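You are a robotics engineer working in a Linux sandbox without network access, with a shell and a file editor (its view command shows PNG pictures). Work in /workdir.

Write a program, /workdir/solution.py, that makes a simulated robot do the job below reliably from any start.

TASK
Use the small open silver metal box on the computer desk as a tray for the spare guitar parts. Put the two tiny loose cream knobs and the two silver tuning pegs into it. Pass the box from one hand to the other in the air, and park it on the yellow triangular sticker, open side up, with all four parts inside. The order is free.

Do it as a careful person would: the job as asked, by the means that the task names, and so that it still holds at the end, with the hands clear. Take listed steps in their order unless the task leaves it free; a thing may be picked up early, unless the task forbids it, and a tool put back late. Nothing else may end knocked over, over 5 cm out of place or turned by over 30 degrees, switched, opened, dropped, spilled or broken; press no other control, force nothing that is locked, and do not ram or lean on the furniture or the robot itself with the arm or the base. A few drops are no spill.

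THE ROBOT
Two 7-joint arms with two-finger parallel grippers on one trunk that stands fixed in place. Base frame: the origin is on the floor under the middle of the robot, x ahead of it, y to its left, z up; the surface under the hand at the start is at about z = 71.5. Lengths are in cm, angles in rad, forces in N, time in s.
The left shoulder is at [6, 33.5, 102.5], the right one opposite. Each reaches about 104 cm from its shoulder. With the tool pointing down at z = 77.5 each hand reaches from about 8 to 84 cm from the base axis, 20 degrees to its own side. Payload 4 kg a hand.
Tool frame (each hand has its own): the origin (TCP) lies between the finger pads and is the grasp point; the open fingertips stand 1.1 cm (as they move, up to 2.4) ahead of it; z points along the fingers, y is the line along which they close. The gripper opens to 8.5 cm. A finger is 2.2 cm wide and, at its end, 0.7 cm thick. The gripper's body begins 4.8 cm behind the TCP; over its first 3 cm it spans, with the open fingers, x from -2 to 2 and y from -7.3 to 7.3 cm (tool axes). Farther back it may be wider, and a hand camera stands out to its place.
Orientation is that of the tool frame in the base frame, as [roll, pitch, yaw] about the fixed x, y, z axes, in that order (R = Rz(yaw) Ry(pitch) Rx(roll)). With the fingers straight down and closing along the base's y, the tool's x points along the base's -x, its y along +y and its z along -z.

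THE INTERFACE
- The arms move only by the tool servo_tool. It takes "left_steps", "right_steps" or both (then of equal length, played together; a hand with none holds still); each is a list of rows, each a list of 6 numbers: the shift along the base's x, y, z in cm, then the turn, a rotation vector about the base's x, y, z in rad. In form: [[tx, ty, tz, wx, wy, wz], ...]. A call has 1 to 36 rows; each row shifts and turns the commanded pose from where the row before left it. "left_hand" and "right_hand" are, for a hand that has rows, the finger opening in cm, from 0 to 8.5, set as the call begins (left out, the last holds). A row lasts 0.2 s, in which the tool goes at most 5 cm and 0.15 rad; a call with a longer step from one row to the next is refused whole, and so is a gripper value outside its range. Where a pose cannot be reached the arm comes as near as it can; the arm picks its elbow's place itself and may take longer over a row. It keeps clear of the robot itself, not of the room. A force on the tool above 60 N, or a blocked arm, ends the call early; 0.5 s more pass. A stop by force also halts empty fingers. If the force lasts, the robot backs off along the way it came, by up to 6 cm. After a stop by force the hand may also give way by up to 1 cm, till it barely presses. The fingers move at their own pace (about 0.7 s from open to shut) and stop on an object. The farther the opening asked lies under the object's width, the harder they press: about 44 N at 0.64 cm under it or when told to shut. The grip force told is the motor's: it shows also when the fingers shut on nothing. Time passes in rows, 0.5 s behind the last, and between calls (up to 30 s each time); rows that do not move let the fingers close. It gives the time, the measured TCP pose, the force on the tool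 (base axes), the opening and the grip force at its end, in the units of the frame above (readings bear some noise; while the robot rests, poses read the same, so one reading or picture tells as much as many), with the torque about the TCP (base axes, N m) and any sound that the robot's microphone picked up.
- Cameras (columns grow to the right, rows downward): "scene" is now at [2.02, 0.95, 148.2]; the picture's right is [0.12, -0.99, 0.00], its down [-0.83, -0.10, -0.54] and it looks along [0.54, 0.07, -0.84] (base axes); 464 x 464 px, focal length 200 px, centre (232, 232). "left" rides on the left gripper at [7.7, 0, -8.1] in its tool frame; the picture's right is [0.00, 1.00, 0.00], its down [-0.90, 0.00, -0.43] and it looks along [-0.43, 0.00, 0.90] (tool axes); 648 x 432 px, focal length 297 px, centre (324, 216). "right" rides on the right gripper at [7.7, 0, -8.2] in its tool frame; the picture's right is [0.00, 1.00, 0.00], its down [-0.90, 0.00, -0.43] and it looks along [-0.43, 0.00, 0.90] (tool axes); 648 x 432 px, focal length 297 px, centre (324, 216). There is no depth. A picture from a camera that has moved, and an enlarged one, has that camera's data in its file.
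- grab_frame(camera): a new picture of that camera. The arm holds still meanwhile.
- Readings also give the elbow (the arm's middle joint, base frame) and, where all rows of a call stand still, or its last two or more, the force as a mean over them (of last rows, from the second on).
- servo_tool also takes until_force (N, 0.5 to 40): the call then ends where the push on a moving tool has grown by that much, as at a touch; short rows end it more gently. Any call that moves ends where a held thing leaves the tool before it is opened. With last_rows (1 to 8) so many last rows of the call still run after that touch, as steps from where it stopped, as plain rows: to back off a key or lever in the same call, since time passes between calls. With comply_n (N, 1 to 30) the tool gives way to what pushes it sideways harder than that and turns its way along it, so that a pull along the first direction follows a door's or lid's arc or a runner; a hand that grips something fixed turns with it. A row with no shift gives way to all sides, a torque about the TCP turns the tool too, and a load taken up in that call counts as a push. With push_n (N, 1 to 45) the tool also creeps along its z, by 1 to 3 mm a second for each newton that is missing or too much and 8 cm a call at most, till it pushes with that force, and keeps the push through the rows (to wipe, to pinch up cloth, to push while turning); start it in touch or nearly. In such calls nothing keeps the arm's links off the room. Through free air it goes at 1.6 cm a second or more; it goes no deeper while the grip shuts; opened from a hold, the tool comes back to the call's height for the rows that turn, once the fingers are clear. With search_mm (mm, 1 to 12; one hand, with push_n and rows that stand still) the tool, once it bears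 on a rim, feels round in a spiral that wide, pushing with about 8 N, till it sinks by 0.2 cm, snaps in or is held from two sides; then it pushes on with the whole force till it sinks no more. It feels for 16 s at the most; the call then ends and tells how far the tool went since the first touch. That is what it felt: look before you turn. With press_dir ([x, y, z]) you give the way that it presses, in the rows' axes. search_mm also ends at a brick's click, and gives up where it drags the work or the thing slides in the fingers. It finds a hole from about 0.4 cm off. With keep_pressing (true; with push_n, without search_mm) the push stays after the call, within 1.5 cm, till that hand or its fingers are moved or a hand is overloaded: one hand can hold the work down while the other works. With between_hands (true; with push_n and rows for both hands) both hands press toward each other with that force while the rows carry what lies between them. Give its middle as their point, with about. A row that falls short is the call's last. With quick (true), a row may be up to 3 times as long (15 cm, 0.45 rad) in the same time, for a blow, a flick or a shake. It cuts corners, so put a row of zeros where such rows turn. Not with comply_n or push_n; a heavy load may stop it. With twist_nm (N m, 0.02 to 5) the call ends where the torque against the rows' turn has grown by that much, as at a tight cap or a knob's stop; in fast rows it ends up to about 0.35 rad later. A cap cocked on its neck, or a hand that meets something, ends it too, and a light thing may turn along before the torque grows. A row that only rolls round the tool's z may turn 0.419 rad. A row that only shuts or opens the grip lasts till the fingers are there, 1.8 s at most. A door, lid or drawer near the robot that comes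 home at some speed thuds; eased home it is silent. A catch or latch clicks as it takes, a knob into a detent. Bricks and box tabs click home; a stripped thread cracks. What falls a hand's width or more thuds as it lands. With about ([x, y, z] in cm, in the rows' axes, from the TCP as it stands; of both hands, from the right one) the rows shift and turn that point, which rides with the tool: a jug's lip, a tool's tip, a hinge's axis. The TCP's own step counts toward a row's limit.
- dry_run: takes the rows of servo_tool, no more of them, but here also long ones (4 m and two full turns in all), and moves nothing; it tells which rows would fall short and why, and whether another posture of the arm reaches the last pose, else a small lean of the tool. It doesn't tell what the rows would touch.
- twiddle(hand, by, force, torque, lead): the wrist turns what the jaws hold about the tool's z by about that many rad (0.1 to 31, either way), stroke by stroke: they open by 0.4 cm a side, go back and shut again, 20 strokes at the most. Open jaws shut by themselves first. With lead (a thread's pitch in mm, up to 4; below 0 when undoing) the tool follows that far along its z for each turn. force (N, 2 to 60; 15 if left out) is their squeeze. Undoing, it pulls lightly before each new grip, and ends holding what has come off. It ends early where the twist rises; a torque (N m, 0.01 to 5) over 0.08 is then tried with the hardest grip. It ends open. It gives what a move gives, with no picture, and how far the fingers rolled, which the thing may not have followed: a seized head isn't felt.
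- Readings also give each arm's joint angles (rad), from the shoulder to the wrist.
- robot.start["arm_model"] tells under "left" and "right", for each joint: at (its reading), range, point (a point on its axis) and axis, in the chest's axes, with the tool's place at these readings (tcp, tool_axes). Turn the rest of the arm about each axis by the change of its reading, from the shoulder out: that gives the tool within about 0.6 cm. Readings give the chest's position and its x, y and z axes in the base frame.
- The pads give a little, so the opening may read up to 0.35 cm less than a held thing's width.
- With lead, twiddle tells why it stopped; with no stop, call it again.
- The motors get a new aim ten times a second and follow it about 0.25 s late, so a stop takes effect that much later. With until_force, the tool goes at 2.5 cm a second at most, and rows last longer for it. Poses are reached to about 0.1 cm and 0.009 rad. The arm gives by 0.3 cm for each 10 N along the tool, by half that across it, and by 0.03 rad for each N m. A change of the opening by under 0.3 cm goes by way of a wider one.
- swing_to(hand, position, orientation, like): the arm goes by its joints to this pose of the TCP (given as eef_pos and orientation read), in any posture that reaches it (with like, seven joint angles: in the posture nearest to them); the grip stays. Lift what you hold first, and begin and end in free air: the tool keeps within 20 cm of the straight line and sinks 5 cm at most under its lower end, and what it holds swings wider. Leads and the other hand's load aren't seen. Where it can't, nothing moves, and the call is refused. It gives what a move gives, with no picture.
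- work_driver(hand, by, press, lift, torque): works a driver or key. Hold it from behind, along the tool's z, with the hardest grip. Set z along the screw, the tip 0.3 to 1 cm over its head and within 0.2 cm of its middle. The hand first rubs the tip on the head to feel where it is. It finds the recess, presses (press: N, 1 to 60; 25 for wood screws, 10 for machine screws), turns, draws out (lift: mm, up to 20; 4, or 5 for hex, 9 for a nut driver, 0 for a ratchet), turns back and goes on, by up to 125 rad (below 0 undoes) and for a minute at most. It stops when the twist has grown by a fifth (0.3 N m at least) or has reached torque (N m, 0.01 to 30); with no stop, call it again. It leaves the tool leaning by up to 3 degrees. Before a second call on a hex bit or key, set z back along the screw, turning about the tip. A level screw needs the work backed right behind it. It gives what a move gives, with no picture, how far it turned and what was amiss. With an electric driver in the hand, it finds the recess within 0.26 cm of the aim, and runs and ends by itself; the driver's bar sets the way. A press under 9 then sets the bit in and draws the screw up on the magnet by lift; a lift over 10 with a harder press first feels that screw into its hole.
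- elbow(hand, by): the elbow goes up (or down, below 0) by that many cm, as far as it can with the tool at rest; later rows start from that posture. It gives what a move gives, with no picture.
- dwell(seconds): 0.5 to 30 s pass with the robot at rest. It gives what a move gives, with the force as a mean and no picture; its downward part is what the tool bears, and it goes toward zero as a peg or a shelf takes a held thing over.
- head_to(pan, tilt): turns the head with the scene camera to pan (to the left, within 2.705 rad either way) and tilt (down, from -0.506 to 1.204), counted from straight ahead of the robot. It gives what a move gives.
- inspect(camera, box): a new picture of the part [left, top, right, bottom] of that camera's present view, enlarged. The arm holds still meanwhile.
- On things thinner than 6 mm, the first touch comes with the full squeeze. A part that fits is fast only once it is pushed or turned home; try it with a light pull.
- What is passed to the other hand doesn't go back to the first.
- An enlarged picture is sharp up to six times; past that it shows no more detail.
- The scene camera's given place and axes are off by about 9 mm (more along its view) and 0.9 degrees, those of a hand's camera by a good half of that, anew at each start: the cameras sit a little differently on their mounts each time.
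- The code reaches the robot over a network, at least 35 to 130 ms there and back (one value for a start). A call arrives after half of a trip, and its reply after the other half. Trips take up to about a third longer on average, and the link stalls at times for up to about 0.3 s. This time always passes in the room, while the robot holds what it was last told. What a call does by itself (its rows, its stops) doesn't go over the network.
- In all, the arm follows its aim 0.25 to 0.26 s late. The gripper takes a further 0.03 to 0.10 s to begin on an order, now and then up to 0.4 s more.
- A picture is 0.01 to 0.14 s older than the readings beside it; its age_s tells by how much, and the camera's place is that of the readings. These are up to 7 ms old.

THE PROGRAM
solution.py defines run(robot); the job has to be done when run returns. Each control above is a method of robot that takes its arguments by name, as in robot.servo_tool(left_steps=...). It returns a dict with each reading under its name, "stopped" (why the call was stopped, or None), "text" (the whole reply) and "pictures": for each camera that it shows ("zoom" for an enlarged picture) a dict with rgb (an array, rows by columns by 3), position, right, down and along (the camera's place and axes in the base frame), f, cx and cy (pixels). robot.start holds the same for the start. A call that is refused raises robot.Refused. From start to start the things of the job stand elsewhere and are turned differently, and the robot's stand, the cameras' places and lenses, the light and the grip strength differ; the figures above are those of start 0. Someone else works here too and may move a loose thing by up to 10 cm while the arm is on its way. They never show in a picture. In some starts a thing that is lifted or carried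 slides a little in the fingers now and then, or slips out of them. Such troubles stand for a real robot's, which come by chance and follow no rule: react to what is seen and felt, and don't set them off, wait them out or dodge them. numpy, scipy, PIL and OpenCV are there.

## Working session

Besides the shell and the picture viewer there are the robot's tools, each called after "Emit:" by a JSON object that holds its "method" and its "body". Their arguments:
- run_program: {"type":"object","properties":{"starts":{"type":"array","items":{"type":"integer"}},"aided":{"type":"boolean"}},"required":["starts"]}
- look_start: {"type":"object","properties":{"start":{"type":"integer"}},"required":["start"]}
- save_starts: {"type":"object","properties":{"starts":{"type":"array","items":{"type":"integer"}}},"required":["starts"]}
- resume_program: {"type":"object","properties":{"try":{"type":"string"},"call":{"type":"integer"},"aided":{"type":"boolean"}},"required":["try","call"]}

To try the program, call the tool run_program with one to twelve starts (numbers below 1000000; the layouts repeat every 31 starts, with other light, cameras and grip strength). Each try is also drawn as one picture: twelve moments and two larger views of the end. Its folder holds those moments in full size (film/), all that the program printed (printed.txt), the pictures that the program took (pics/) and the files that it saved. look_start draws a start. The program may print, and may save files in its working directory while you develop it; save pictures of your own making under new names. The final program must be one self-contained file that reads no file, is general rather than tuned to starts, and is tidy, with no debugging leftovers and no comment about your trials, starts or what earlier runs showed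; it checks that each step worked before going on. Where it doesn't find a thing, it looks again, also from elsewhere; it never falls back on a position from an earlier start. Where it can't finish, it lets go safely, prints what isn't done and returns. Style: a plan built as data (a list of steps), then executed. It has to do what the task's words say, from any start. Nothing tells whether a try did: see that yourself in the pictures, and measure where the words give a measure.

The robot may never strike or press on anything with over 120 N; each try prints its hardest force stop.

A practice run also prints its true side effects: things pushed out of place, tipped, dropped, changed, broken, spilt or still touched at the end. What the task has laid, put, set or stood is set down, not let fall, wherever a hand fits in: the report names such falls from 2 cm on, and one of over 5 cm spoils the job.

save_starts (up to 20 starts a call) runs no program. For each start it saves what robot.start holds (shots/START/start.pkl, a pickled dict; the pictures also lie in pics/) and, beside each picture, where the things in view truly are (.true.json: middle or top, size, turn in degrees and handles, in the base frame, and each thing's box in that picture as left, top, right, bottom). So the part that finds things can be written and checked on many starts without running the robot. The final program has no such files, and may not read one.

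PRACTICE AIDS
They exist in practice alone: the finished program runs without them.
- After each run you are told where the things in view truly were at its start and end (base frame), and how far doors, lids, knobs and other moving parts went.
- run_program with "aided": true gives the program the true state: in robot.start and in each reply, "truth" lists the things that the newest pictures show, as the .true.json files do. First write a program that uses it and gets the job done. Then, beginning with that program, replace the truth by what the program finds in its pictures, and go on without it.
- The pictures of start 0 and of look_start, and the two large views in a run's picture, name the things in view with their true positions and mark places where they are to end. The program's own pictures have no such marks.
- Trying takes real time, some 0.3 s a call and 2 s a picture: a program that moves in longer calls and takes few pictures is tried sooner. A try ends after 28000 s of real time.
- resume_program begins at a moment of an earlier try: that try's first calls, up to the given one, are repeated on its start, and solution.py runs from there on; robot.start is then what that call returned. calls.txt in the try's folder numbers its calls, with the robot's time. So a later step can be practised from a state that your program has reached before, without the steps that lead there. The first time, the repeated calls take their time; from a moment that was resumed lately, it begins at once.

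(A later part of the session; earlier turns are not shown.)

```bash
cd /workdir; cat src/60_planner* src/62_views* 
```

```text
# ---------------------------------------------------------------- choosing poses

STANDOFF = 8.0      # how far before a thing the hand stops for a last look
HOVER = 5.0         # how high over its place a thing is brought before it is lowered
PASS_HEIGHT = 6.0
RELEASE = 0.7       # how much the fingers open inside the box


@dataclass
class Pick:
    hand: str
    grip: Grip
    way_in: np.ndarray      # poses from the standoff to the grasp
    way_out: np.ndarray
    posture: np.ndarray


def inside(box, thing):
    x, y, z = carry(np.linalg.inv(box.frame), carry(thing.frame, (0, 0, 0.6)))
    return abs(x) < BOX_LENGTH / 2 and abs(y) < BOX_WIDTH / 2 and 0 < z < BOX_HEIGHT


class Planner:
    """Picks, from many candidates, the poses that leave the most room and that the arms can reach."""

    def __init__(self, body):
        self.body = body
        self.takes = []     # each grip of the box with its grasps, in the box's frame
        for grip, grasps in grasps_of(Thing("box", np.eye(4))):
            room = INSIDES["box"].clearance(np.array([g.tool for g in grasps]), finger_balls(grip.opening))
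            if room.max() > 0.3:
                self.takes.append((grip, list(itertools.compress(grasps, room > 0.3))))

    def clear_grasps(self, thing, scooping):
        """The grasps at which the hand touches nothing, best first. Unless it scoops, it can come straight in."""
        body = self.body
        furniture, itself = Obstacles(body.furniture() + TRUNK), Obstacles(thing.solids())
        neighbours = body.loose(but=[thing])
        if thing.kind == "box":
            neighbours += [s for part in body.stowed(thing) for s in part.solids()]
        graze = 0.25 if thing.kind == "knob" else -0.1
        found = []
        for grip, grasps in grasps_of(thing, scooping):
            tools, costs = np.array([g.tool for g in grasps]), np.array([g.cost for g in grasps])
            kept = np.flatnonzero(np.any([arm.reaches(tools) for arm in body.arms.values()], 0))
            wide, shut = hand_balls(grip.opening), finger_balls(grip.width)
            upper, pads = wide[wide[:, 3] > 0], wide[wide[:, 3] == 0]
            checks = [(furniture, upper, (0,), 0.0, 0.8, 6)] if scooping else [
                (furniture, upper, (0, 3, 5.5, STANDOFF), 0.5, 2.0, 3), (furniture, pads, (3, 5.5, STANDOFF), 0.5, 1.5, 1)]
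            checks += [(furniture, pads, (0,), 0.1, 0.2, 1), (itself, wide, (0, 1.5), 0.15, 0.4, 1),
                       (itself, finger_balls(grip.width + 0.5), (0,), 0.1, 0.2, 1)]
            if neighbours:
                checks += [(Obstacles(neighbours), wide, (0, 1, 2.5, 5), -graze, 0.8, 2),
                           (Obstacles(neighbours), shut, (0,), -graze, 0.6, 2)]
            for obstacles, balls, backs, least, wanted, weight in checks:
                room = np.min([obstacles.clearance(backed(tools[kept], back), balls) for back in backs], 0)
                costs[kept] += weight * shortfall(room, wanted)
                kept = kept[room > least]
            found += [Grasp(tools[i], grip, costs[i]) for i in kept]
        return sorted(found, key=lambda grasp: grasp.cost)[:80 if scooping else None]

    def straight_ways(self, hand, thing, grasp):
        """The way in along the fingers, and a way out: straight up where there is room, else from under things."""
        obstacles = Obstacles(self.body.furniture() + TRUNK + self.body.loose(but=[thing]))
        balls = np.vstack([hand_balls(grasp.grip.width), Load.taken(thing, grasp.tool, grasp.grip).balls()])
        back, side = -grasp.tool[:3, 2], grasp.tool[:3, 1]
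        level = unit(back * (1, 1, 0))
        options = [(UP, end) for end in (4.5 * UP, 3.5 * UP + 2 * level, 2.5 * UP + 3.5 * level, 6 * back, 9 * back)]
        options += [(back, 9 * back)] + [(0.6 * UP, 0.6 * UP + slide, 3 * UP + slide)
                                         for slide in (6 * level, 6 * side, -6 * side, 10 * level, 9 * side, -9 * side)]
        best, highest = None, -np.inf
        for number, shifts in enumerate(options):
            if 2.7 - 0.05 * number < highest:
                break
            poses = [shifted(grasp.tool, shift) for shift in shifts]
            room = obstacles.clearance(along(poses, 6), balls)
            merit = min(room[-1], 2) + min(room.min(), 0.7) - 0.05 * number
            if room[-1] > 1 and room.min() > -0.25 and merit > highest:
                best, highest = poses if number else poses[1:], merit
        return best and ([backed(grasp.tool, distance) for distance in (STANDOFF, STANDOFF / 2, 0)], best)

    def scooping_ways(self, hand, thing, grasp):
        """A way in on which the fingers tip up as they go under something, and the same way out."""
        obstacles = Obstacles(self.body.furniture() + TRUNK + self.body.loose(but=[thing]))
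        level = unit(-grasp.tool[:3, 2] * (1, 1, 0))
        side = np.cross(level, UP)
        near = shifted(grasp.tool, 1.5 * level + 0.2 * UP)
        tips = carry(near, (0, 0, tip_reach(grasp.grip.width)))
        tracks = np.array([along([near, shifted(turned(near, tips, side, turn), back * level + aside * side + up * UP)], 5)
                           for back, aside, up, turn
                           in itertools.product((2, 4, 6), (-1.5, 0, 1.5), (0.4, 1.2), (0, 6, 12, 18))])
        hand_room, wrist_room = (obstacles.clearance(tracks.reshape(-1, 4, 4), balls).reshape(-1, 5) for balls in (
            hand_balls(grasp.grip.opening, fine=False), np.array([(0, 0, -self.body.arms[hand].wrist, 6.5)])))
        best = np.argmax(3 * np.minimum(hand_room[:, 1:].min(1), 0.4) + np.minimum(hand_room[:, -1], 1.5)
                         + 0.5 * np.minimum(wrist_room.min(1), 2))
        if hand_room[best].min() < 0 or hand_room[best, -1] < 0.6:
            return None
        return [*tracks[best, ::-2], grasp.tool], list(tracks[best, ::2])

    def pick(self, thing, hands, sequel, scooping):
        """The best pick for which `sequel(hand, load)` finds routes that go on from it, or None."""
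        body, best, lowest, extras = self.body, None, np.inf, {}
        find_ways, margin = (self.scooping_ways, 0.2) if scooping else (self.straight_ways, 0.7)
        for grasp in self.clear_grasps(thing, scooping):
            if grasp.cost + 1.0 > lowest:
                break
            load = Load.taken(thing, grasp.tool, grasp.grip)
            attitude = grasp.tool[2, :3] if grasp.grip.axis is None else load.frame[:3].ravel()
            for hand in hands:
                alike = (hand, grasp.grip.width, *np.round(attitude, 1))
                if grasp.cost + extras.get(alike, 0) + 0.5 > lowest or extras.get(alike) == np.inf:
                    continue
                ways = body.arms[hand].reaches(grasp.tool) and find_ways(hand, thing, grasp)
                routes = body.routes(hand, ways[0] + ways[1][-1:], margin=margin) if ways else ()
                if not len(routes):
                    continue
                then, cost = sequel(hand, load)[:2]
                extras[alike] = cost + (then.cost.min() if len(then) else 0)
                if len(then):
                    cost += grasp.cost + (routes.cost + 0.4 * then.costs_from(routes.last).min(1)).min()
                    if cost < lowest:
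                        lowest = cost
                        best = Pick(hand, grasp.grip, *map(np.array, ways), routes.best(body.joints(hand), then))
        return best

    def park(self, hand, load):
        return self.stand(hand, load, self.body.sticker)

    def stand(self, hand, load, spot):
        """The routes, cost and tool pose for setting a load down on a spot, pointing at the right shoulder."""
        body = self.body
        bearing = heading(spot - body.arms["right"].shoulder)
        turns = np.arange(-90, 270, 10)
        axes = Rotation.align_vectors([UP], [load.up])[0].as_matrix() @ load.frame[:3, :3]
        rest = pose(-Thing(load.thing.kind, pose(axes=axes)).bottom() * UP, about_z(-heading(axes[:, 0])) @ axes)
        frames = np.array([pose(spot, about_z(bearing + turn)) @ rest for turn in turns])
        tools = frames @ np.linalg.inv(load.frame)
        around = Obstacles(body.furniture()[1:] + body.loose(but=[load.thing]))
        load_room = around.clearance(frames, load.thing.balls())
        hand_room = np.min([around.clearance(t, hand_balls(load.grip.opening))
                            for t in (tools, backed(tools, 3), shifted(tools, HOVER * UP))], 0)
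        costs = 6 * np.sin(np.radians(turns)) ** 2 + 8 * shortfall(load_room, 4) + 3 * shortfall(hand_room, 2)
        for i in np.argsort(costs):
            if load_room[i] > 0.5 and hand_room[i] > 0.4:
                routes = body.routes(hand, [shifted(tools[i], HOVER * UP), tools[i], backed(tools[i], 6)])
                if len(routes) and routes.cost.min() < 3:
                    return routes, costs[i], tools[i]
        return (), np.inf, None

    def aside(self, hand, load):
        """The same for a free place on the desk's front strip, clear of the sticker and in reach of both hands."""
        body = self.body
        places = carry(body.desk, [(x, y, 0) for x in (6, 9, 12) for y in range(-66, -8, 2)])
        room = Obstacles(body.furniture()[1:] + body.loose(but=[load.thing])).distance(places + 3 * UP)
        room = np.minimum(room, np.linalg.norm(places - body.sticker, axis=1) - 7)
        costs = 200 * shortfall(room, 8) + np.linalg.norm(places - carry(body.desk, (8, -26, 0)), axis=1)
        options = (self.stand(hand, load, place) for place in places[np.argsort(costs)[:8]])
        return next((option for option in options if len(option[0])), ((), np.inf, None))

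    def meeting(self, giver, load):
        """The giver's routes, the cost and the taker's grasp for a pass in the air over the free desk."""
        body, taker = self.body, OTHER[giver]
        box, giving = Thing("box", np.eye(4)), np.linalg.inv(load.frame)
        hand = Obstacles([s for back in (0, 3, 6) for s in hand_solids(backed(giving, back), load.grip.opening)])
        takes = []
        for grip, grasps in self.takes:
            tools = np.array([g.tool for g in grasps])
            room = np.min([hand.clearance(backed(tools, back), hand_balls(grip.opening)) for back in (0, 3)], 0)
            takes += [Grasp(g.tool, grip, g.cost + 5 * shortfall(r, 3.5)) for g, r in zip(grasps, room) if r > 1.2]
        sites = [(x, y, turn) for x in (7, 10) for y in (-10, -16, -22) for turn in range(0, 360, 15)]
        boxes = body.desk @ np.array([pose((x, y, PASS_HEIGHT), about_z(turn)) for x, y, turn in sites])
        around = Obstacles(body.furniture() + TRUNK + body.loose(but=[load.thing]))

        def room_for(tools, opening):
            balls = hand_balls(opening, fine=False)
            return np.min([around.clearance(backed(tools, back), balls) for back in (0, STANDOFF)], 0)

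        def strain(arm, tools):
            line = tools[:, :3, 3] - arm.wrist * tools[:, :3, 2] - arm.shoulder
            return (np.where(arm.reaches(tools), 0, np.inf) + ((np.linalg.norm(line, axis=1) - 52) / 18) ** 2
                    - 1.5 * (unit(line) * tools[:, :3, 2]).sum(1))

        room = np.minimum(room_for(boxes @ giving, load.grip.opening), around.clearance(boxes, box.balls()))
        site_costs = np.where(room > 2.5, strain(body.arms[giver], boxes @ giving), np.inf)
        for take in sorted(takes, key=lambda grasp: grasp.cost)[:8]:
            taken = Load(load.thing, np.linalg.inv(take.tool), take.tool[2, :3], take.grip, take.grip.width)
            parking, park_cost, _ = self.park(taker, taken)
            if not len(parking):
                continue
            tools = boxes @ take.tool
            costs = np.where(room_for(tools, take.grip.opening) > 2.5,
                             site_costs + strain(body.arms[taker], tools), np.inf)
            for i in np.argsort(costs)[:min(4, np.isfinite(costs).sum())]:
                gives = body.routes(giver, [boxes[i] @ giving, backed(boxes[i] @ giving, STANDOFF)],
                                    hand_solids(tools[i], take.grip.opening))
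                if not len(gives):
                    continue
                arm = body.arms[giver].solids(gives.first[np.argmin(gives.cost)], load.grip.width)
                takings = body.routes(taker, [backed(tools[i], STANDOFF), tools[i]], arm)
                if len(takings):
                    cost = take.cost + park_cost + (takings.cost + 0.4 * parking.costs_from(takings.last).min(1)).min()
                    return gives, cost, take
        return (), np.inf, None

    def drop(self, hand, load):
        """The routes, cost and tool pose for setting a part down in the box: on its floor, else on what it holds."""
        box, = self.body.known("box")
        contents = self.body.stowed(box)
        for avoided, tipping, extra in ((contents, (0, 30), 0), (contents, (30, 80), 0), ([], (0, 30), 30)):
            routes, cost, tool = self.drop_between(hand, load, box, avoided, tipping)
            if len(routes):
                break
        return routes, cost + extra, tool

    def drop_between(self, hand, load, box, contents, tipping):
        """Knobs are packed towards the far end of the box and pegs towards the near one."""
        body, arm = self.body, self.body.arms[hand]
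        held, fingers = load.balls(), finger_balls(load.width + RELEASE)
        natural = np.degrees(np.arccos(np.clip(-load.up[2], -1, 1)))
        outward = np.sign(box.frame[:3, 0] @ (box.place - body.arms["right"].shoulder))
        end = outward if load.thing.kind == "knob" else -outward
        spots = np.array([(x, y, FLOOR + 0.1) for x in np.arange(-4.5, 4.6, 0.3) for y in (-1.2, -0.5, 0, 0.5, 1.2)])
        tools, costs = [], []
        for azimuth, tilt, flipped in itertools.product(range(0, 360, 15), {round(natural), 0, 15, 28, 40}, (0, 1)):
            axes = aim(azimuth, tilt, flipped)
            points = held[:, :3] @ axes.T
            low, high = (points - held[:, 3:]).min(0), (points + held[:, 3:]).max(0)
            origin = -(low + high) / 2
            origin[2] = -min(low[2], (fingers[:, :3] @ axes.T)[:, 2].min() - 0.1)
            tipped = np.degrees(np.arccos(np.clip(axes[2] @ load.up, -1, 1)))
            if tipping[0] <= tipped < tipping[1] and tilt < 60 and arm.reaches(box.frame @ pose(origin + HOVER * UP, axes)):
                tools.append(box.frame @ shifted(np.tile(pose(origin, axes), (len(spots), 1, 1)), spots))
                costs.append((tipped / 15) ** 2 + 0.5 * (4 - end * spots[:, 0] + (high[0] - low[0]) / 2))
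        if not tools:
            return (), np.inf, None
        tools, costs = np.concatenate(tools), np.concatenate(costs)
        near = [s for thing in contents for s in thing.solids()] + [s.within(box.frame) for s in box_walls(2.5)]
        shadows = Obstacles([Solid(s.frame, (*s.half[:2], 9), s.pad, s.round) if lean(s.frame) < 10 else s
                             for s in near])
        room = shadows.clearance(tools, held)
        fits = room > 0.3
        falls = np.array([0, 0.6, 1.1])
        tools = np.concatenate([shifted(tools[fits], fall * UP) for fall in falls])
        costs = ((costs + 6 * shortfall(room, 0.9))[fits] + 1.5 * falls[:, None]).ravel()
        balls, pads = np.vstack([HAND_BODY, fingers]), fingers[fingers[:, 3] == 0]
        walls, around = Obstacles(near), Obstacles(body.furniture()[1:] + body.loose(but=[load.thing]))
        order, best, failed = np.argsort(costs), ((), np.inf, None), set()
        for chunk in np.array_split(order, len(order) // 400 + 1):
            if not len(chunk) or costs[chunk[0]] > best[1]:
                break
            chunk = chunk[walls.clearance(tools[chunk], pads[::4]) > 0.2]
            room = np.minimum(walls.clearance(tools[chunk], pads), around.clearance(tools[chunk], balls))
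            chunk, room = chunk[room > 0.2], room[room > 0.2]
            for cost, i in sorted(zip(costs[chunk] + 3 * shortfall(room, 0.7), chunk)):
                way, track = tools[i][:3, :3].tobytes(), along([tools[i], shifted(tools[i], HOVER * UP)], 6)
                if cost < best[1] and way not in failed and around.clearance(track, balls).min() > 0.2:
                    routes = body.routes(hand, [track[-1], tools[i]])
                    if len(routes) and routes.cost.min() < 4:
                        best = routes, cost, tools[i]
                    else:
                        failed.add(way)
        return best


# ---------------------------------------------------------------- pictures

CAMERA = pose((7.7, 0, -8.1), np.array([(0, 1, 0), (-0.903, 0, -0.43), (-0.43, 0, 0.903)]).T)


def blurred(image, sigma):
    return cv2.GaussianBlur(image, (0, 0), sigma)


def plane_grid(frame, xs, ys, z, step):
    """Points of a level plane, as rows of equal x in a frame."""
    x, y = np.meshgrid(np.arange(*xs, step), np.arange(*ys, step), indexing="ij")
    return carry(frame, np.dstack([x, y, np.full_like(x, z)]))


class View:
    """A picture with its camera's pose, which can be corrected for the way the camera sits on its mount."""

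    def __init__(self, rgb, focal, centre, frame, hand=None, screens=None):
        self.rgb, self.focal, self.centre, self.hand, self.screens = rgb, focal, centre, hand, screens
        self.told = self.frame = frame
        self.wood = 0.9
        self.mask = np.ones(rgb.shape[:2], np.float32)

    @classmethod
    def of(cls, picture, hand, screens):
        frame = pose(picture["position"], np.column_stack([picture[key] for key in ("right", "down", "along")]))
        return cls(picture["rgb"], picture["f"], np.array([picture["cx"], picture["cy"]]) - 0.5, frame, hand, screens)

    @property
    def eye(self):
        return self.frame[:3, 3]

    def mount(self, error):
        self.frame = self.told @ pose(error[:3], Rotation.from_rotvec(error[3:6]).as_matrix())
        return self

    def without(self, things):
        """This view with things that are known already masked out."""
        view = copy.copy(self)
        view.mask = self.mask.copy()
        for thing in things:
            for cloud, radius in CLOUDS[thing.kind]:
                if self.frames(carry(thing.frame, cloud), -2000).all():
                    hull = cv2.convexHull(np.int32(self.project(carry(thing.frame, cloud))))
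                    cv2.fillConvexPoly(view.mask, hull, 0)
                    cv2.polylines(view.mask, [hull], True, 0, int(2 * (radius + 0.15) * self.scale(thing.place)) + 1)
        return view

    def project(self, points):
        local = (points - self.eye) @ self.frame[:3, :3]
        return local[..., :2] / np.maximum(local[..., 2:], 1e-3) * self.focal + self.centre

    def on_plane(self, pixels, z):
        flat = (pixels - self.centre) / self.focal
        rays = np.concatenate([flat, np.ones_like(flat[..., :1])], -1) @ self.frame[:3, :3].T
        return self.eye + rays * (z - self.eye[2]) / rays[..., 2:]

    def scale(self, point):
        """Pixels for a cm at a point."""
        return self.focal / max((point - self.eye) @ self.frame[:3, 2], 1)

    def frames(self, points, border=3):
        pixels = self.project(points)
        return ((pixels > border) & (pixels < np.array(self.rgb.shape[1::-1]) - border)).all(-1)

    def shows(self, points):
        """Which points lie in the picture with nothing known in front of them."""
        shown = self.frames(points)
        if self.screens and shown.any():
            shown[shown] = ~self.screens.hide(points[shown], self.eye)
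        return shown

    def sample(self, image, points):
        """The values of an image of this view at a table of points."""
        pixels = np.clip(self.project(points), -1e4, 1e4).astype(np.float32)
        return cv2.remap(image, pixels, None, cv2.INTER_LINEAR, borderMode=cv2.BORDER_REPLICATE)

    def logs(self, sigma):
        """The smoothed logarithms of the colours, in which shade is only an offset."""
        return np.log(blurred(self.rgb.astype(np.float32), sigma) + 10)

    def warmth(self, sigma=0.6):
        logs = self.logs(sigma)
        return logs[..., 0] - logs[..., 2]

    def paleness(self):
        """1 on metal and on cream, 0 on wood, in its shade too, and on black."""
        light = blurred(self.rgb[..., 1].astype(np.float32), 0.6)
        return np.clip((self.wood - 0.06 - self.warmth()) / 0.4, 0, 1) * np.clip((light - 25) / 35, 0, 1)


def texture_matches(views, grid, reach):
    """Rows of two views' numbers and the pixels where they show the same patch of a plane."""
    textures, shown, half, matches = [], [], 14, []
    for view in views:
        flat = view.sample(view.logs(0.5).mean(2), grid)
        textures.append(blurred(flat, 1) - blurred(flat, 4))
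        shown.append(ndimage.minimum_filter(view.shows(grid[::7, ::7]), 5))
    far = half + reach
    for (a, b), i, j in itertools.product(itertools.combinations(range(len(views)), 2),
                                          range(far, grid.shape[0] - far, 14), range(far, grid.shape[1] - far, 14)):
        patch = textures[a][i - half:i + half + 1, j - half:j + half + 1]
        if shown[a][i // 7, j // 7] and shown[b][i // 7, j // 7] and 0.005 < patch.std() < 0.06:
            fit = cv2.matchTemplate(textures[b][i - far:i + far + 1, j - far:j + far + 1], patch, cv2.TM_CCOEFF_NORMED)
            u, v = np.unravel_index(fit.argmax(), fit.shape)
            if fit[u, v] > 0.7 and 0 < min(u, v) and max(u, v) < 2 * reach:
                sides = np.array([fit[u - 1:u + 2:2, v], fit[u, v - 1:v + 2:2]])
                bends = 2 * fit[u, v] - sides.sum(1)
                if bends.min() > 0.02:
                    shift = np.array([u, v]) - reach + (sides[:, 1] - sides[:, 0]) / (2 * bends)
                    there = grid[i, j] + shift @ (np.array([grid[1, 0], grid[0, 1]]) - grid[0, 0])
                    matches.append((a, b, *views[a].project(grid[i, j]), *views[b].project(there)))
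    return np.array(matches).reshape(-1, 6)


def calibrate(views, desk):
    """The error of a camera's mount (shift, turn) and the desk's height, from the wood's grain in several views."""
    found = np.r_[np.zeros(6), desk[2, 3]]
    for reach in (20, 6):
        grid = plane_grid(desk, (-5, 20), (-90, 2), found[6] - desk[2, 3], 0.12)
        matches = texture_matches([view.mount(found) for view in views], grid, reach)
        if len(matches) < 40:
            raise Trouble("too little of the desk was seen to set the camera")

        def misfit(values):
            gaps = np.zeros((len(matches), 3))
            for number, view in enumerate(views):
                first, second = matches[:, 0] == number, matches[:, 1] == number
                gaps[first] += view.mount(values).on_plane(matches[first, 2:4], values[6])
                gaps[second] -= view.on_plane(matches[second, 4:6], values[6])
            height = np.full(len(matches) // 2, (values[6] - desk[2, 3]) / 0.1)
            return np.r_[gaps[:, :2].ravel() / 0.05, height, values[:3], values[3:6] / 0.02]

        for tolerance in (5, 1):
            found = least_squares(misfit, found, loss="cauchy", f_scale=tolerance, x_scale=[1] * 3 + [0.02] * 3 + [1]).x
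    for view in views:
        view.mount(found)
    return found[:6], found[6]
```

```bash
cd /workdir; cat src/63_fit* src/64_find* src/65_look*
```

```text
# ---------------------------------------------------------------- fitting outlines to pictures

def box_rim(z, corner=0.6):
    return np.array([(*(np.sign(way) * (BOX_LENGTH / 2 - corner, BOX_WIDTH / 2 - corner) + corner * way), z)
                     for way in ring(20) @ about_z(9)[:2, :2]])


# Each kind's outline is that of convex clouds of points, swollen by a radius.
CLOUDS = {kind: [(outline_points(solid), solid.pad) for solid in solids] for kind, solids in SHAPES.items()}
CLOUDS["box"] = [(box_rim(BOX_HEIGHT - 0.05), 0), (np.vstack([box_rim(0.2), box_rim(BOX_HEIGHT - 0.05)]), 0)]
INSIDES = {kind: Obstacles(solids) for kind, solids in SHAPES.items()}


def contour(thing, eye, step):
    """Points along the outlines of a thing that an eye sees, and their outward normals, in the thing's frame."""
    eye = carry(np.linalg.inv(thing.frame), eye)
    along = unit(UP - eye)
    right = unit(np.cross(along, (0.31, 0.53, 0.79)))
    across = np.array([right, np.cross(along, right)])
    points, normals = [], []
    for cloud, radius in CLOUDS[thing.kind]:
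        if radius:
            cloud = (cloud[:, None] + radius * ring(12) @ across).reshape(-1, 3)
        flat = (cloud - eye) @ across.T / ((cloud - eye) @ along)[:, None] * np.linalg.norm(eye)
        hull = cv2.convexHull(flat.astype(np.float32), returnPoints=False)[:, 0]
        hull = np.r_[hull, hull[0]]
        marks = np.r_[0, np.cumsum(np.linalg.norm(np.diff(flat[hull], axis=0), axis=1))]
        even = np.arange(step / 2, marks[-1], step)
        points.append(np.column_stack([np.interp(even, marks, column) for column in cloud[hull].T]))
        normals.append(unit(np.cross(np.diff(cloud[hull], axis=0)[np.searchsorted(marks, even) - 1], points[-1] - eye)))
    points, normals = np.vstack(points), np.vstack(normals)
    sight = points[:, None] + np.array([0.1, 0.35, 0.7, 1.1, 1.6])[:, None] * unit(eye - points)[:, None]
    seen = INSIDES[thing.kind].distance(sight).min(1) > -0.1
    return points[seen], normals[seen]


class Window(View):
    """The surroundings of a place in a view, with the slope of paleness and the direction of edges at one blur."""

    def __init__(self, view, place, radius, blur):
        pixel, along = blur / 1.5, unit(place - view.eye)
        right = unit(np.cross(view.frame[:3, 1], along))
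        down = np.cross(along, right)
        steps = np.arange(-radius, radius, pixel)
        points = place + steps[:, None] * right + steps[:, None, None] * down
        rgb = view.sample(blurred(view.rgb.astype(np.float32), max(0.4 * pixel * view.scale(place), 0.3)), points)
        super().__init__(rgb, np.linalg.norm(place - view.eye) / pixel, np.full(2, radius / pixel),
                         pose(view.eye, np.column_stack([right, down, along])))
        self.wood, self.blur = view.wood, blur
        few = cv2.resize(points, (22, 22))
        self.clear = cv2.resize(np.float32(view.shows(few + 2.5 * unit(view.eye - few))), rgb.shape[:2])
        self.clear *= view.sample(view.mask, points)
        fall_y, fall_x = np.gradient(-3.8 * blurred(self.paleness(), 1.5))
        dy, dx = np.gradient(self.logs(0.7), axis=(0, 1))
        energy = blurred((dx * dx + dy * dy).mean(2), 1) + 0.04 ** 2
        ways = [blurred(part.mean(2), 1) / energy for part in (dx * dx - dy * dy, 2 * dx * dy)]
        self.features = np.dstack([fall_x, fall_y, *[blurred(way, 0.8) for way in ways]]).astype(np.float32)

    def votes(self, thing, frames):
        """The support that this window gives to each of some frames near the thing's, and how much of it shows."""
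        points, normals = contour(thing, self.eye, max(1.5 * self.blur, 0.3 if thing.kind == "box" else 0.12))
        at = carry(thing.frame, points)
        x, y = unit(self.project(carry(thing.frame, points + 0.01 * normals)) - self.project(at)).T
        clear = (self.sample(self.clear, at[None])[0] > 0.9) & self.frames(at, 1)
        weights = np.column_stack([x, y, x * x - y * y, 2 * x * y]) * clear[:, None] / len(points)
        return np.einsum("fpc,pc->f", self.sample(self.features, carry(frames, points)), weights), clear.mean()


def support(windows, thing, frames, enough):
    """How well each frame agrees with the pictures: about 0 by chance and 1 for a sharp, pale outline.

    It is less where the shares of the outline that show add up to less than `enough`.
    """
    votes, shares = zip(*[window.votes(thing, frames) for window in windows])
    return np.sum(votes, 0) / max(sum(shares), enough)


def nudges(frame, shifts, turns, axes=np.eye(3)[:2], spin=UP, pivot=None):
    """The frames got by each pair of shifts along two axes and each turn (degrees) about a third."""
    pivot = frame[:3, 3] if pivot is None else pivot
    moves = np.array(list(itertools.product(shifts, repeat=2))) @ axes
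    return np.concatenate([shifted(np.tile(turned(frame, pivot, spin, turn), (len(moves), 1, 1)), moves)
                           for turn in turns])


RADIUS = {"box": 7.2, "peg": 2.7, "knob": 1.4}
BLURS = {"box": (0.5, 0.22, 0.1), "peg": (0.25, 0.12, 0.06), "knob": (0.2, 0.1, 0.05)}


def fit(views, kind, seeds, reach, **freedom):
    """The thing that agrees best with the views, within `reach` of one of the seed frames, and its support."""
    middle, enough = np.mean([carry(seed, UP) for seed in seeds], 0), 0.45 * min(len(views), 2)
    views = [view for view in views if view.frames(middle, -0.6 * RADIUS[kind] * view.scale(middle))]
    ranked = [(0.0, seed) for seed in seeds]
    for level, blur in enumerate(BLURS[kind]):
        windows = [Window(view, middle, RADIUS[kind] + reach + 1, blur) for view in views]
        windows = [window for window in windows if window.clear.mean() > 0.15]
        if not windows:
            return Thing(kind, seeds[0]), 0.0
        turn = np.degrees(blur / RADIUS[kind])
        grids = [(np.arange(-reach, reach + 0.01, blur), [0])] if level == 0 else []
        grids += [(size * blur * np.arange(-2, 3), size * turn * np.arange(-2, 3)) for size in (0.7, 0.25)[:level + 1]]
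        for shifts, turns in grids:
            frames = [nudges(frame, shifts, turns, **freedom) for _, frame in ranked]
            scores = [support(windows, Thing(kind, frame), near, enough) for (_, frame), near in zip(ranked, frames)]
            ranked = sorted(((score.max(), near[score.argmax()]) for score, near in zip(scores, frames)),
                            key=lambda entry: -entry[0])[:(10, 3, 1)[level]]
    return Thing(kind, ranked[0][1]), ranked[0][0]


# How a thing can come to rest, as turns about its x and y in degrees. The first is upright.
RESTS = {"box": [(0, 0)], "knob": [(0, 0), (180, 0), (99, 0)],
         "peg": [(0, 0), (90, 0), (-90, 0), (113, 0), (-113, 0), (180, 24)]}


def resting(kind, place, rests):
    """Seed frames for a thing that rests at a place with any heading."""
    seeds = []
    for rest in rests:
        axes = Rotation.from_euler("xy", rest, degrees=True).as_matrix()
        lying = pose(-(axes @ UP) * (1, 1, 0) - Thing(kind, pose(axes=axes)).bottom() * UP, axes)
        headings = [0] if kind == "knob" and abs(axes[2, 2]) > 0.9 else range(0, 180 if kind == "box" else 360, 15)
        seeds += [pose(place, about_z(angle)) @ lying for angle in headings]
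    return seeds


# ---------------------------------------------------------------- finding the desk, the sticker and pale things

def straight_edge(a, b, z=0.0):
    """Points along an edge of the furniture and the way to its brighter side, which is on the left."""
    a, b = np.array([*a, z], float), np.array([*b, z], float)
    points = np.linspace(a, b, int(np.linalg.norm(b - a)))
    return np.stack([points, np.tile(np.cross(UP, unit(b - a)), (len(points), 1))], 1)


def round_edge(x, y, radius, z):
    ways = np.column_stack([ring(60), np.zeros(60)])
    return np.stack([(x, y, z) + radius * ways, ways], 1)


DESK_EDGES = np.concatenate([
    straight_edge((-0.2, -2), (-0.2, 2 - DESK_WIDTH)), straight_edge((35, 0), (2, 0)),
    straight_edge((2, -DESK_WIDTH), (18, -DESK_WIDTH)), round_edge(*STAND_FOOT[:2], STAND_FOOT[2] + 0.1, 0.6),
    straight_edge((18.3, -55), (16.8, -12), 0.6), straight_edge((19, -10.7), (31, -10.4), 0.6),     # keyboard
    straight_edge((32, -56.3), (22, -56.3), RISER_TOP)])
DESK_MIDDLE = (8, -45, 0)
WIDE_SEARCH = (30, 1.0, [0])        # reach, step, turns in degrees
ROUGH_SEARCH = (3.5, 0.5, np.arange(-4, 4.1))
FINE_SEARCH = (0.7, 0.1, np.arange(-0.8, 0.81, 0.2))


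def locate_desk(views, desk, reach, step, turns):
    """The desk frame near the given one with the clearest steps in brightness at its edges, and their mean."""
    desks = nudges(desk, np.arange(-reach, reach + 1e-6, step), turns, pivot=carry(desk, DESK_MIDDLE))
    points, ways = DESK_EDGES.transpose(1, 0, 2)
    spread, total, count = max(step, 0.2), 0, 1
    for view in views:
        light = view.logs(max(0.5 * spread * view.scale(carry(desk, DESK_MIDDLE)), 0.4))[..., 0]
        shown = view.shows(carry(desk, points + 1.5 * ways + UP)) if view.screens else view.frames(carry(desks, points))
        bright, dark = (view.sample(light, carry(desks, points + side * spread * ways)) for side in (1, -1))
        total += (np.tanh((bright - dark) / 0.6) * shown).sum(1)
        count += shown.sum(-1)
    return desks[total.argmax()], total.max() / np.max(count)


def mosaic(views, images, grid):
    """The mean of the views' images on a grid of points, with near views counting more; NaN where none shows."""
    total = weight = 0
    for view, image in zip(views, images):
        shown = np.kron(view.shows(grid[1::3, 1::3]), np.ones((3, 3)))
        share = cv2.resize(shown, grid.shape[1::-1]) * view.sample(view.mask, grid) * view.frames(grid)
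        share /= np.linalg.norm(grid - view.eye, axis=-1)
        total, weight = total + share * view.sample(image, grid), weight + share
    return np.where(weight > 0, total / np.maximum(weight, 1e-9), np.nan)


def locate_sticker(views, desk):
    """The middle of the yellow triangle, or None."""
    step = 0.15
    grid = plane_grid(desk, (-3, 36), (-DESK_WIDTH, 3), 0.1, step)
    yellow = mosaic(views, [view.logs(0.7) @ np.float32((0, 1, -1)) for view in views], grid)
    blobs, _ = cv2.findContours(np.uint8(yellow > np.nanmedian(yellow) + 0.45), cv2.RETR_EXTERNAL, cv2.CHAIN_APPROX_NONE)
    for blob in sorted(blobs, key=cv2.contourArea, reverse=True)[:5]:
        area, corners = cv2.minEnclosingTriangle(np.float32(blob))
        if 25 < area * step ** 2 < 70 and cv2.contourArea(blob) > 0.6 * area:
            column, row = corners.mean(0)[0]
            return grid[0, 0] + step * desk[:3, :2] @ (row, column)
    return None


# For each kind: the size and the height of its pale spot, the least paleness, and how far back on the desk it is sought.
SPOTS = {"box": (2.2, 2.0, 0.3, 30), "peg": (0.7, 0.8, 0.12, 27), "knob": (0.45, 0.8, 0.15, 42)}
SPOT_STEP = 0.25
GROUND = ground(plane_grid(pose(), (0, 42), (-DESK_WIDTH, 0), 0, SPOT_STEP))
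FREE_GROUND = Obstacles(FURNITURE).distance(GROUND + 0.8 * UP) > 0.45
# The keyboard's back and the stack beside the desk are pale themselves.
FREE_GROUND &= (GROUND[..., 2] > 5) | (GROUND[..., 1] > -87) & ((GROUND[..., 0] < 29) | (GROUND[..., 2] == 0))


def pale_spots(views, desk, kind):
    """Places on the furniture where something pale of about a kind's size lies, the palest first."""
    blur, height, least, depth = SPOTS[kind]
    grid = carry(desk, GROUND)
    pale = mosaic(views, [view.paleness() for view in views], grid + height * UP)
    pale = np.nan_to_num(pale)
    zone = FREE_GROUND & (GROUND[..., 0] < depth)
    pale = blurred(pale * zone, blur / SPOT_STEP) - 0.7 * blurred(pale, 3 * blur / SPOT_STEP)
    peaks = (pale == ndimage.maximum_filter(pale, int(4 * blur / SPOT_STEP))) & (pale > least)
    return grid[peaks][np.argsort(-pale[peaks])]


# ---------------------------------------------------------------- looking

# Looks: the hand, the target (desk frame), the azimuth and tilt of the fingers, and the camera's distance.
STRIP_LOOKS = [
    ("left", (9, -14, 0), 0, -15, 30), ("left", (8, -18, 0), 45, 5, 26),
    ("left", (8, -32, 0), -10, 25, 28), ("left", (8, -25, 0), -50, 5, 26),
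    ("right", (8, -62, 0), 0, 0, 34), ("right", (8, -55, 0), 45, 10, 28),
    ("right", (8, -44, 0), 0, 25, 28), ("right", (8, -50, 0), -40, 5, 26),
]
RISER_LOOKS = [("right", (28, -68, 9), 0, 10, 24), ("right", (29, -73, 10), -30, 15, 22)]
WIDE_LOOKS = [
    ("right", (24, -45, 3), 0, 5, 32), ("right", (10, -75, 0), 0, 20, 28), ("right", (18, -68, 0), -10, 40, 26),
    ("left", (24, -24, 3), 0, 0, 32), ("left", (22, -6, 0), 0, 0, 28), ("left", (9, -38, 0), -30, 30, 24),
]
OVERVIEWS = [(114, 0.0, 1.0), (120, 0.3, 0.85), (126, -0.3, 0.85)]      # height of the hands, pan and tilt of the head

# The support from the pictures that a thing needs ...
SURE = {"box": 0.8, "knob": 0.9, "peg": 0.48}       # to be taken as found where it was not expected
LIKELY = {"box": 0.6, "knob": 0.62, "peg": 0.33}    # to be worth a closer look
KEPT = {"box": 0.45, "knob": 0.42, "peg": 0.27}     # to count as still there
SEEN_INSIDE = 0.3                                   # against the box's metal
SEEN_HELD = 0.8                                     # as the box in a hand


def viewpoint(body, hand, target, azimuth, tilt, distance):
    """A posture that points the hand's camera at a target with nothing between, about as wished."""
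    options = list(itertools.product((0, -15, 15, -30, 30, -50, 50, -75, 75), (0, -12, 12, 25, 40), (0, 4, 9, 16)))
    costs = np.array([abs(a) / 15 + abs(t) / 12 + d / 5 for a, t, d in options])
    tools = []
    for a, t, d in options:
        axes = aim(azimuth + a, tilt + t)
        tools.append(pose(target - axes @ (CAMERA[:3, 3] + (distance + d) * CAMERA[:3, 2]), axes))
    tools, obstacles = np.array(tools), body.obstacles(hand)
    eyes = carry(tools, [CAMERA[:3, 3]])
    sight = Obstacles(body.furniture()[1:]).distance(eyes + np.linspace(0, 0.85, 20)[:, None] * (target - eyes))
    costs += 8 * shortfall(np.maximum(sight.min(1), -0.5), 2.0)
    balls = body.balls(hand) if body.loads[hand] else hand_balls(8.5, fine=False)
    usable = (obstacles.clearance(tools, balls) > 2) & body.arms[hand].reaches(tools)
    for i in np.argsort(costs):
        routes = body.routes(hand, [tools[i]], body.other_arm(hand)) if usable[i] else ()
        if len(routes) and routes.cost.min() < 3:
            return routes.best(body.joints(hand))
    return None


class Eyes:
    """Takes pictures, and keeps what the body knows of the desk and the things true to them."""

    def __init__(self, body):
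        self.body = body
        self.mounts = dict.fromkeys(HANDS, np.zeros(6))
        self.woods = dict.fromkeys(HANDS, 0.9)
        self.latest = {}        # each hand's last whole picture

    # Pictures.

    def screens(self):
        body = self.body
        hands = [s for hand in HANDS for s in hand_solids(body.tool(hand), body.opening(hand))]
        return None if body.desk is None else Obstacles([s.within(body.desk) for s in FURNITURE[1:]] + hands)

    def snap(self, hand, target=None, radius=None):
        """A picture of a hand's camera; an enlarged one where a target is given."""
        body = self.body
        body.held()
        if target is None:
            picture = self.latest[hand] = body.call("grab_frame", camera=hand)["pictures"][hand]
        else:
            whole = View.of(self.latest[hand], hand, None)
            whole.told = body.tool(hand) @ CAMERA
            size = np.array(whole.mount(self.mounts[hand]).rgb.shape[1::-1])
            half = size / size[1] * np.clip(radius * whole.scale(target), size[1] / 10, size[1] / 2)
            middle = np.clip(whole.project(target), half, size - half)
            box = np.r_[middle - half, middle + half].round().astype(int).tolist()
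            picture = body.call("inspect", camera=hand, box=box)["pictures"]["zoom"]
        view = View.of(picture, hand, self.screens()).mount(self.mounts[hand])
        view.wood = self.woods[hand]
        return view

    def look(self, hand, target, azimuth, tilt, distance):
        """Goes to look at a place in the desk frame. Gives a list of the one view, or of none if it can't be had."""
        body = self.body
        if body.loads[hand]:
            hand = OTHER[hand]
        body.rest(OTHER[hand])
        posture = viewpoint(body, hand, carry(body.desk, target), azimuth, tilt, distance)
        if posture is None:
            return []
        body.travel(hand, posture)
        body.fingers(hand, 8.5)
        return [self.snap(hand).without(body.held())]

    def look_from(self, looks):
        return [view for look in looks for view in self.look(*look)]

    def looks_at(self, place, distance, spread=30):
        """Two looks at a place from different sides, by the hand that is nearer."""
        target = carry(np.linalg.inv(self.body.desk), place)
        target = ground([np.clip(target, (4, -80, 0), (32, -4, 0))])[0]
        hand = "left" if target[1] > -32 else "right"
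        return [(hand, target, spread, 0, distance), (hand, target, -spread, 10, distance)]

    def others(self, thing):
        return [other for other in self.body.things if other is not thing]

    # The desk.

    def find_desk(self):
        body = self.body
        views = [View.of(picture, camera, None) for camera, picture in body.robot.start["pictures"].items()]
        for height, pan, tilt in OVERVIEWS:
            for hand in HANDS:
                body.line(hand, shifted(body.tool(hand), max(height - body.tool(hand)[2, 3], 0) * UP), step=3)
            body.call("head_to", pan=pan, tilt=tilt)
            views += [View.of(body.call("grab_frame", camera="scene")["pictures"]["scene"], "scene", None)]
            views += [self.snap(hand) for hand in HANDS]
            desk, _ = locate_desk(views, pose((45, 45, DESK_HEIGHT)), *WIDE_SEARCH)
            desk, clearness = locate_desk([view for view in views if view.hand in HANDS], desk, *ROUGH_SEARCH)
            if clearness > 0.35:
                body.desk, body.doubt = desk, 1.5
                for view in views[-2:]:
                    view.screens = self.screens()
                return views[-2:]
        raise Trouble("the desk was not found")

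    def survey(self):
        """Finds the desk, sets both hand cameras on its grain, and finds the sticker and the things."""
        body = self.body
        views = self.find_desk() if body.desk is None else []
        views += self.look_from(STRIP_LOOKS)
        heights = []
        for hand in HANDS:
            own = [view for view in views if view.hand == hand]
            self.mounts[hand], height = calibrate(own, body.desk)
            heights.append(height)
            grid = plane_grid(body.desk, (1, 16), (-70, -1), 0, 1.0)
            self.woods[hand] = float(np.nanmedian(mosaic(own, [view.warmth() for view in own], grid)))
            for view in own:
                view.wood = self.woods[hand]
        desk = shifted(body.desk, (np.mean(heights) - body.desk[2, 3]) * UP)
        for search in (ROUGH_SEARCH, FINE_SEARCH):
            desk, clearness = locate_desk(views, desk, *search)
        if clearness < 0.35:
            raise Trouble("the desk's edges are not where they seemed to be")
        body.desk, body.doubt, body.things = desk, 0.0, []
        riser = self.look_from(RISER_LOOKS)
        for kind, seen in (("box", views), ("knob", riser), ("knob", riser), ("peg", views), ("peg", views)):
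            score, thing = self.pick_out(kind, seen, RESTS[kind][:1], lambda spot: kind == "knob" or spot[2] < desk[2, 3] + 0.5)
            if score > LIKELY[kind]:
                body.things.append(thing)
        looks = iter(WIDE_LOOKS)
        while (sticker := locate_sticker([view.without(body.things) for view in views], desk)) is None:
            look = next(looks, None)
            if look is None:
                raise Trouble("the sticker was not found")
            views += self.look(*look)
        body.sticker = sticker

    # The things.

    def pick_out(self, kind, views, rests, wanted, zoom=False):
        """The support for the likeliest new thing at a wanted spot in the views, and that thing.

        With `zoom` the camera of the last view also takes an enlarged picture of each spot.
        """
        body, found = self.body, [(0, None)]
        views = [view.without(body.things) for view in views]
        for spot in list(filter(wanted, pale_spots(views, body.desk, kind)))[:5] if views else ():
            seen = list(views)
            if zoom and kind != "box" and views[-1].shows(np.array([spot + UP]))[0]:
                seen.append(self.snap(views[-1].hand, spot + UP, 4).without(body.things))
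            thing, score = fit(seen, kind, resting(kind, spot, rests), 2.0 if kind == "box" else 1.0)
            thing.views = seen
            doubts = sum(np.linalg.norm(thing.place - missed.place) < 1 for missed in body.missing(kind))
            found.append((score * 0.93 ** doubts, thing))
            if found[-1][0] > SURE[kind]:
                break
        return max(found, key=lambda entry: entry[0])

    def pick_out_near(self, kind, views, place, reach):
        """The same for a thing that lies anyhow within reach of a place. A likely one is looked at from nearer."""
        def around(centre, radius):
            return lambda spot: np.linalg.norm((spot - centre)[:2]) < radius

        score, thing = self.pick_out(kind, views, RESTS[kind], around(place, reach), zoom=True)
        if LIKELY[kind] < score < SURE[kind]:
            nearer = self.look_from(self.looks_at(thing.place, 26 if kind == "box" else 20, spread=50))
            if len(nearer) == 2:
                return self.pick_out(kind, nearer, RESTS[kind], around(thing.place, RADIUS[kind] + 1), zoom=True)
        return score, thing

    def pick_out_inside(self, kind, box):
        """Looks into the box for a part that has fallen in, and tells whether there is one."""
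        body = self.body
        views = [self.snap(view.hand, box.place + UP, 7).without(self.others(box) + body.stowed(box))
                 for look in self.looks_at(box.place, 22) for view in self.look(*look)]
        found = [fit(views, kind, resting(kind, carry(box.frame, (x, y, FLOOR)), RESTS[kind]), 1.3)
                 for x in (-3.8, -1.3, 1.3, 3.8) for y in (-1.1, 1.1)]
        part, score = max(found, key=lambda entry: entry[1] * inside(box, entry[0]))
        if score < SEEN_INSIDE or not inside(box, part):
            return False
        body.things.append(part)
        body.stow(part, box)
        return True

    def search(self, kind):
        """Looks for a missing thing round its last places, then all over the desk. Gives None if it lies in the box."""
        body, missed = self.body, self.body.missing(kind)[:2]
        looks = STRIP_LOOKS[4:] + RISER_LOOKS + WIDE_LOOKS + STRIP_LOOKS[:4]
        rounds = [(looks[i:i + 2], carry(body.desk, looks[i][1]), np.inf) for i in range(0, len(looks), 2)]
        if missed:
            rounds.sort(key=lambda entry: np.linalg.norm(entry[1] - missed[0].place))
            rounds = [(self.looks_at(thing.place, 30), thing.place, STRAY + 2) for thing in missed] + rounds
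        for hand in HANDS:
            body.rise(hand, 10)
        found = []
        for number, (pair, place, reach) in enumerate(rounds):
            found.append(self.pick_out_near(kind, self.look_from(pair), place, reach))
            if found[-1][0] > SURE[kind]:
                break
            for box in body.known("box") if missed and number == len(missed) - 1 else ():
                if np.linalg.norm((missed[0].place - box.place)[:2]) < STRAY and self.pick_out_inside(kind, box):
                    return None
        score, thing = max(found, key=lambda entry: entry[0])
        if score < LIKELY[kind]:
            raise Trouble(f"the {kind} was not found")
        if kind == "box" and missed and thing.frame[:3, 0] @ missed[0].frame[:3, 0] < 0:
            thing.frame = thing.frame @ pose(axes=about_z(180))
        body.things.append(thing)
        return thing

    def find(self, kind):
        """The box, or the next part of a kind to be taken; None if that turns out to lie in the box."""
        thing = max(self.body.known(kind), key=lambda thing: thing.place[1], default=None)
        return thing if thing and (thing.views or self.confirm(thing)) else self.search(kind)

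    def check(self, hand, thing):
        """Tells whether a thing is still there, and corrects its place or counts it as lost; None if it is hidden."""
        body, kind = self.body, thing.kind
        view = self.snap(hand) if kind == "box" else self.snap(hand, carry(thing.frame, UP), 4)
        if view.shows(carry(thing.frame, CLOUDS[kind][0][0]) + 0.3 * UP).mean() < 0.3:
            return None
        view = view.without([other for other in self.others(thing) if kind != "box" or not inside(thing, other)])
        seeds = nudges(thing.frame, [0], (0, -8, 8), pivot=carry(thing.frame, UP))
        seen, score = fit([view], kind, list(seeds), 1.2)
        if score < KEPT[kind]:
            body.lose(thing)
            return False
        unmoved = np.linalg.norm(carry(seen.frame, UP) - carry(thing.frame, UP)) < 0.7
        thing.views = (thing.views[-8:] if unmoved else []) + [view]
        thing.frame = fit(thing.views, kind, [seen.frame], 0.3)[0].frame
        return True

    def confirm(self, thing, hand=None):
        """Checks a thing from where a hand is; if that shows too little, from other places."""
        there = self.check(hand, thing) if hand else None
        for look in reversed(self.looks_at(thing.place, 28 if thing.kind == "box" else 22)):
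            for view in self.look(*look) if there is None else ():
                there = self.check(view.hand, thing)
        return there is not False

    def check_box_in(self, holder):
        """Corrects the box's place between the pads, where it may have slid or turned, by the other hand's camera."""
        load, tool = self.body.loads[holder], self.body.tool(holder)
        freedom = {"axes": tool[:3, [0, 2]].T, "spin": tool[:3, 1], "pivot": carry(tool, (0, 0, tip_reach(load.width) - 1))}
        seeds = nudges(tool @ load.frame, [0], range(-28, 29, 7), **freedom)
        seen, score = fit([self.snap(OTHER[holder])], "box", list(seeds), 2.5, **freedom)
        if score > SEEN_HELD:
            load.frame = np.linalg.inv(tool) @ seen.frame
            load.up = load.frame[:3, 2]

    def check_stowed(self, hand, part, box):
        """Looks whether a part lies where it was let go, and keeps the view if it shows that."""
        view = self.snap(hand, carry(part.frame, UP), 4).without(self.body.stowed(box))
        part.views = [view] if fit([view], part.kind, [part.frame], 0.3)[1] > SEEN_INSIDE else []
```

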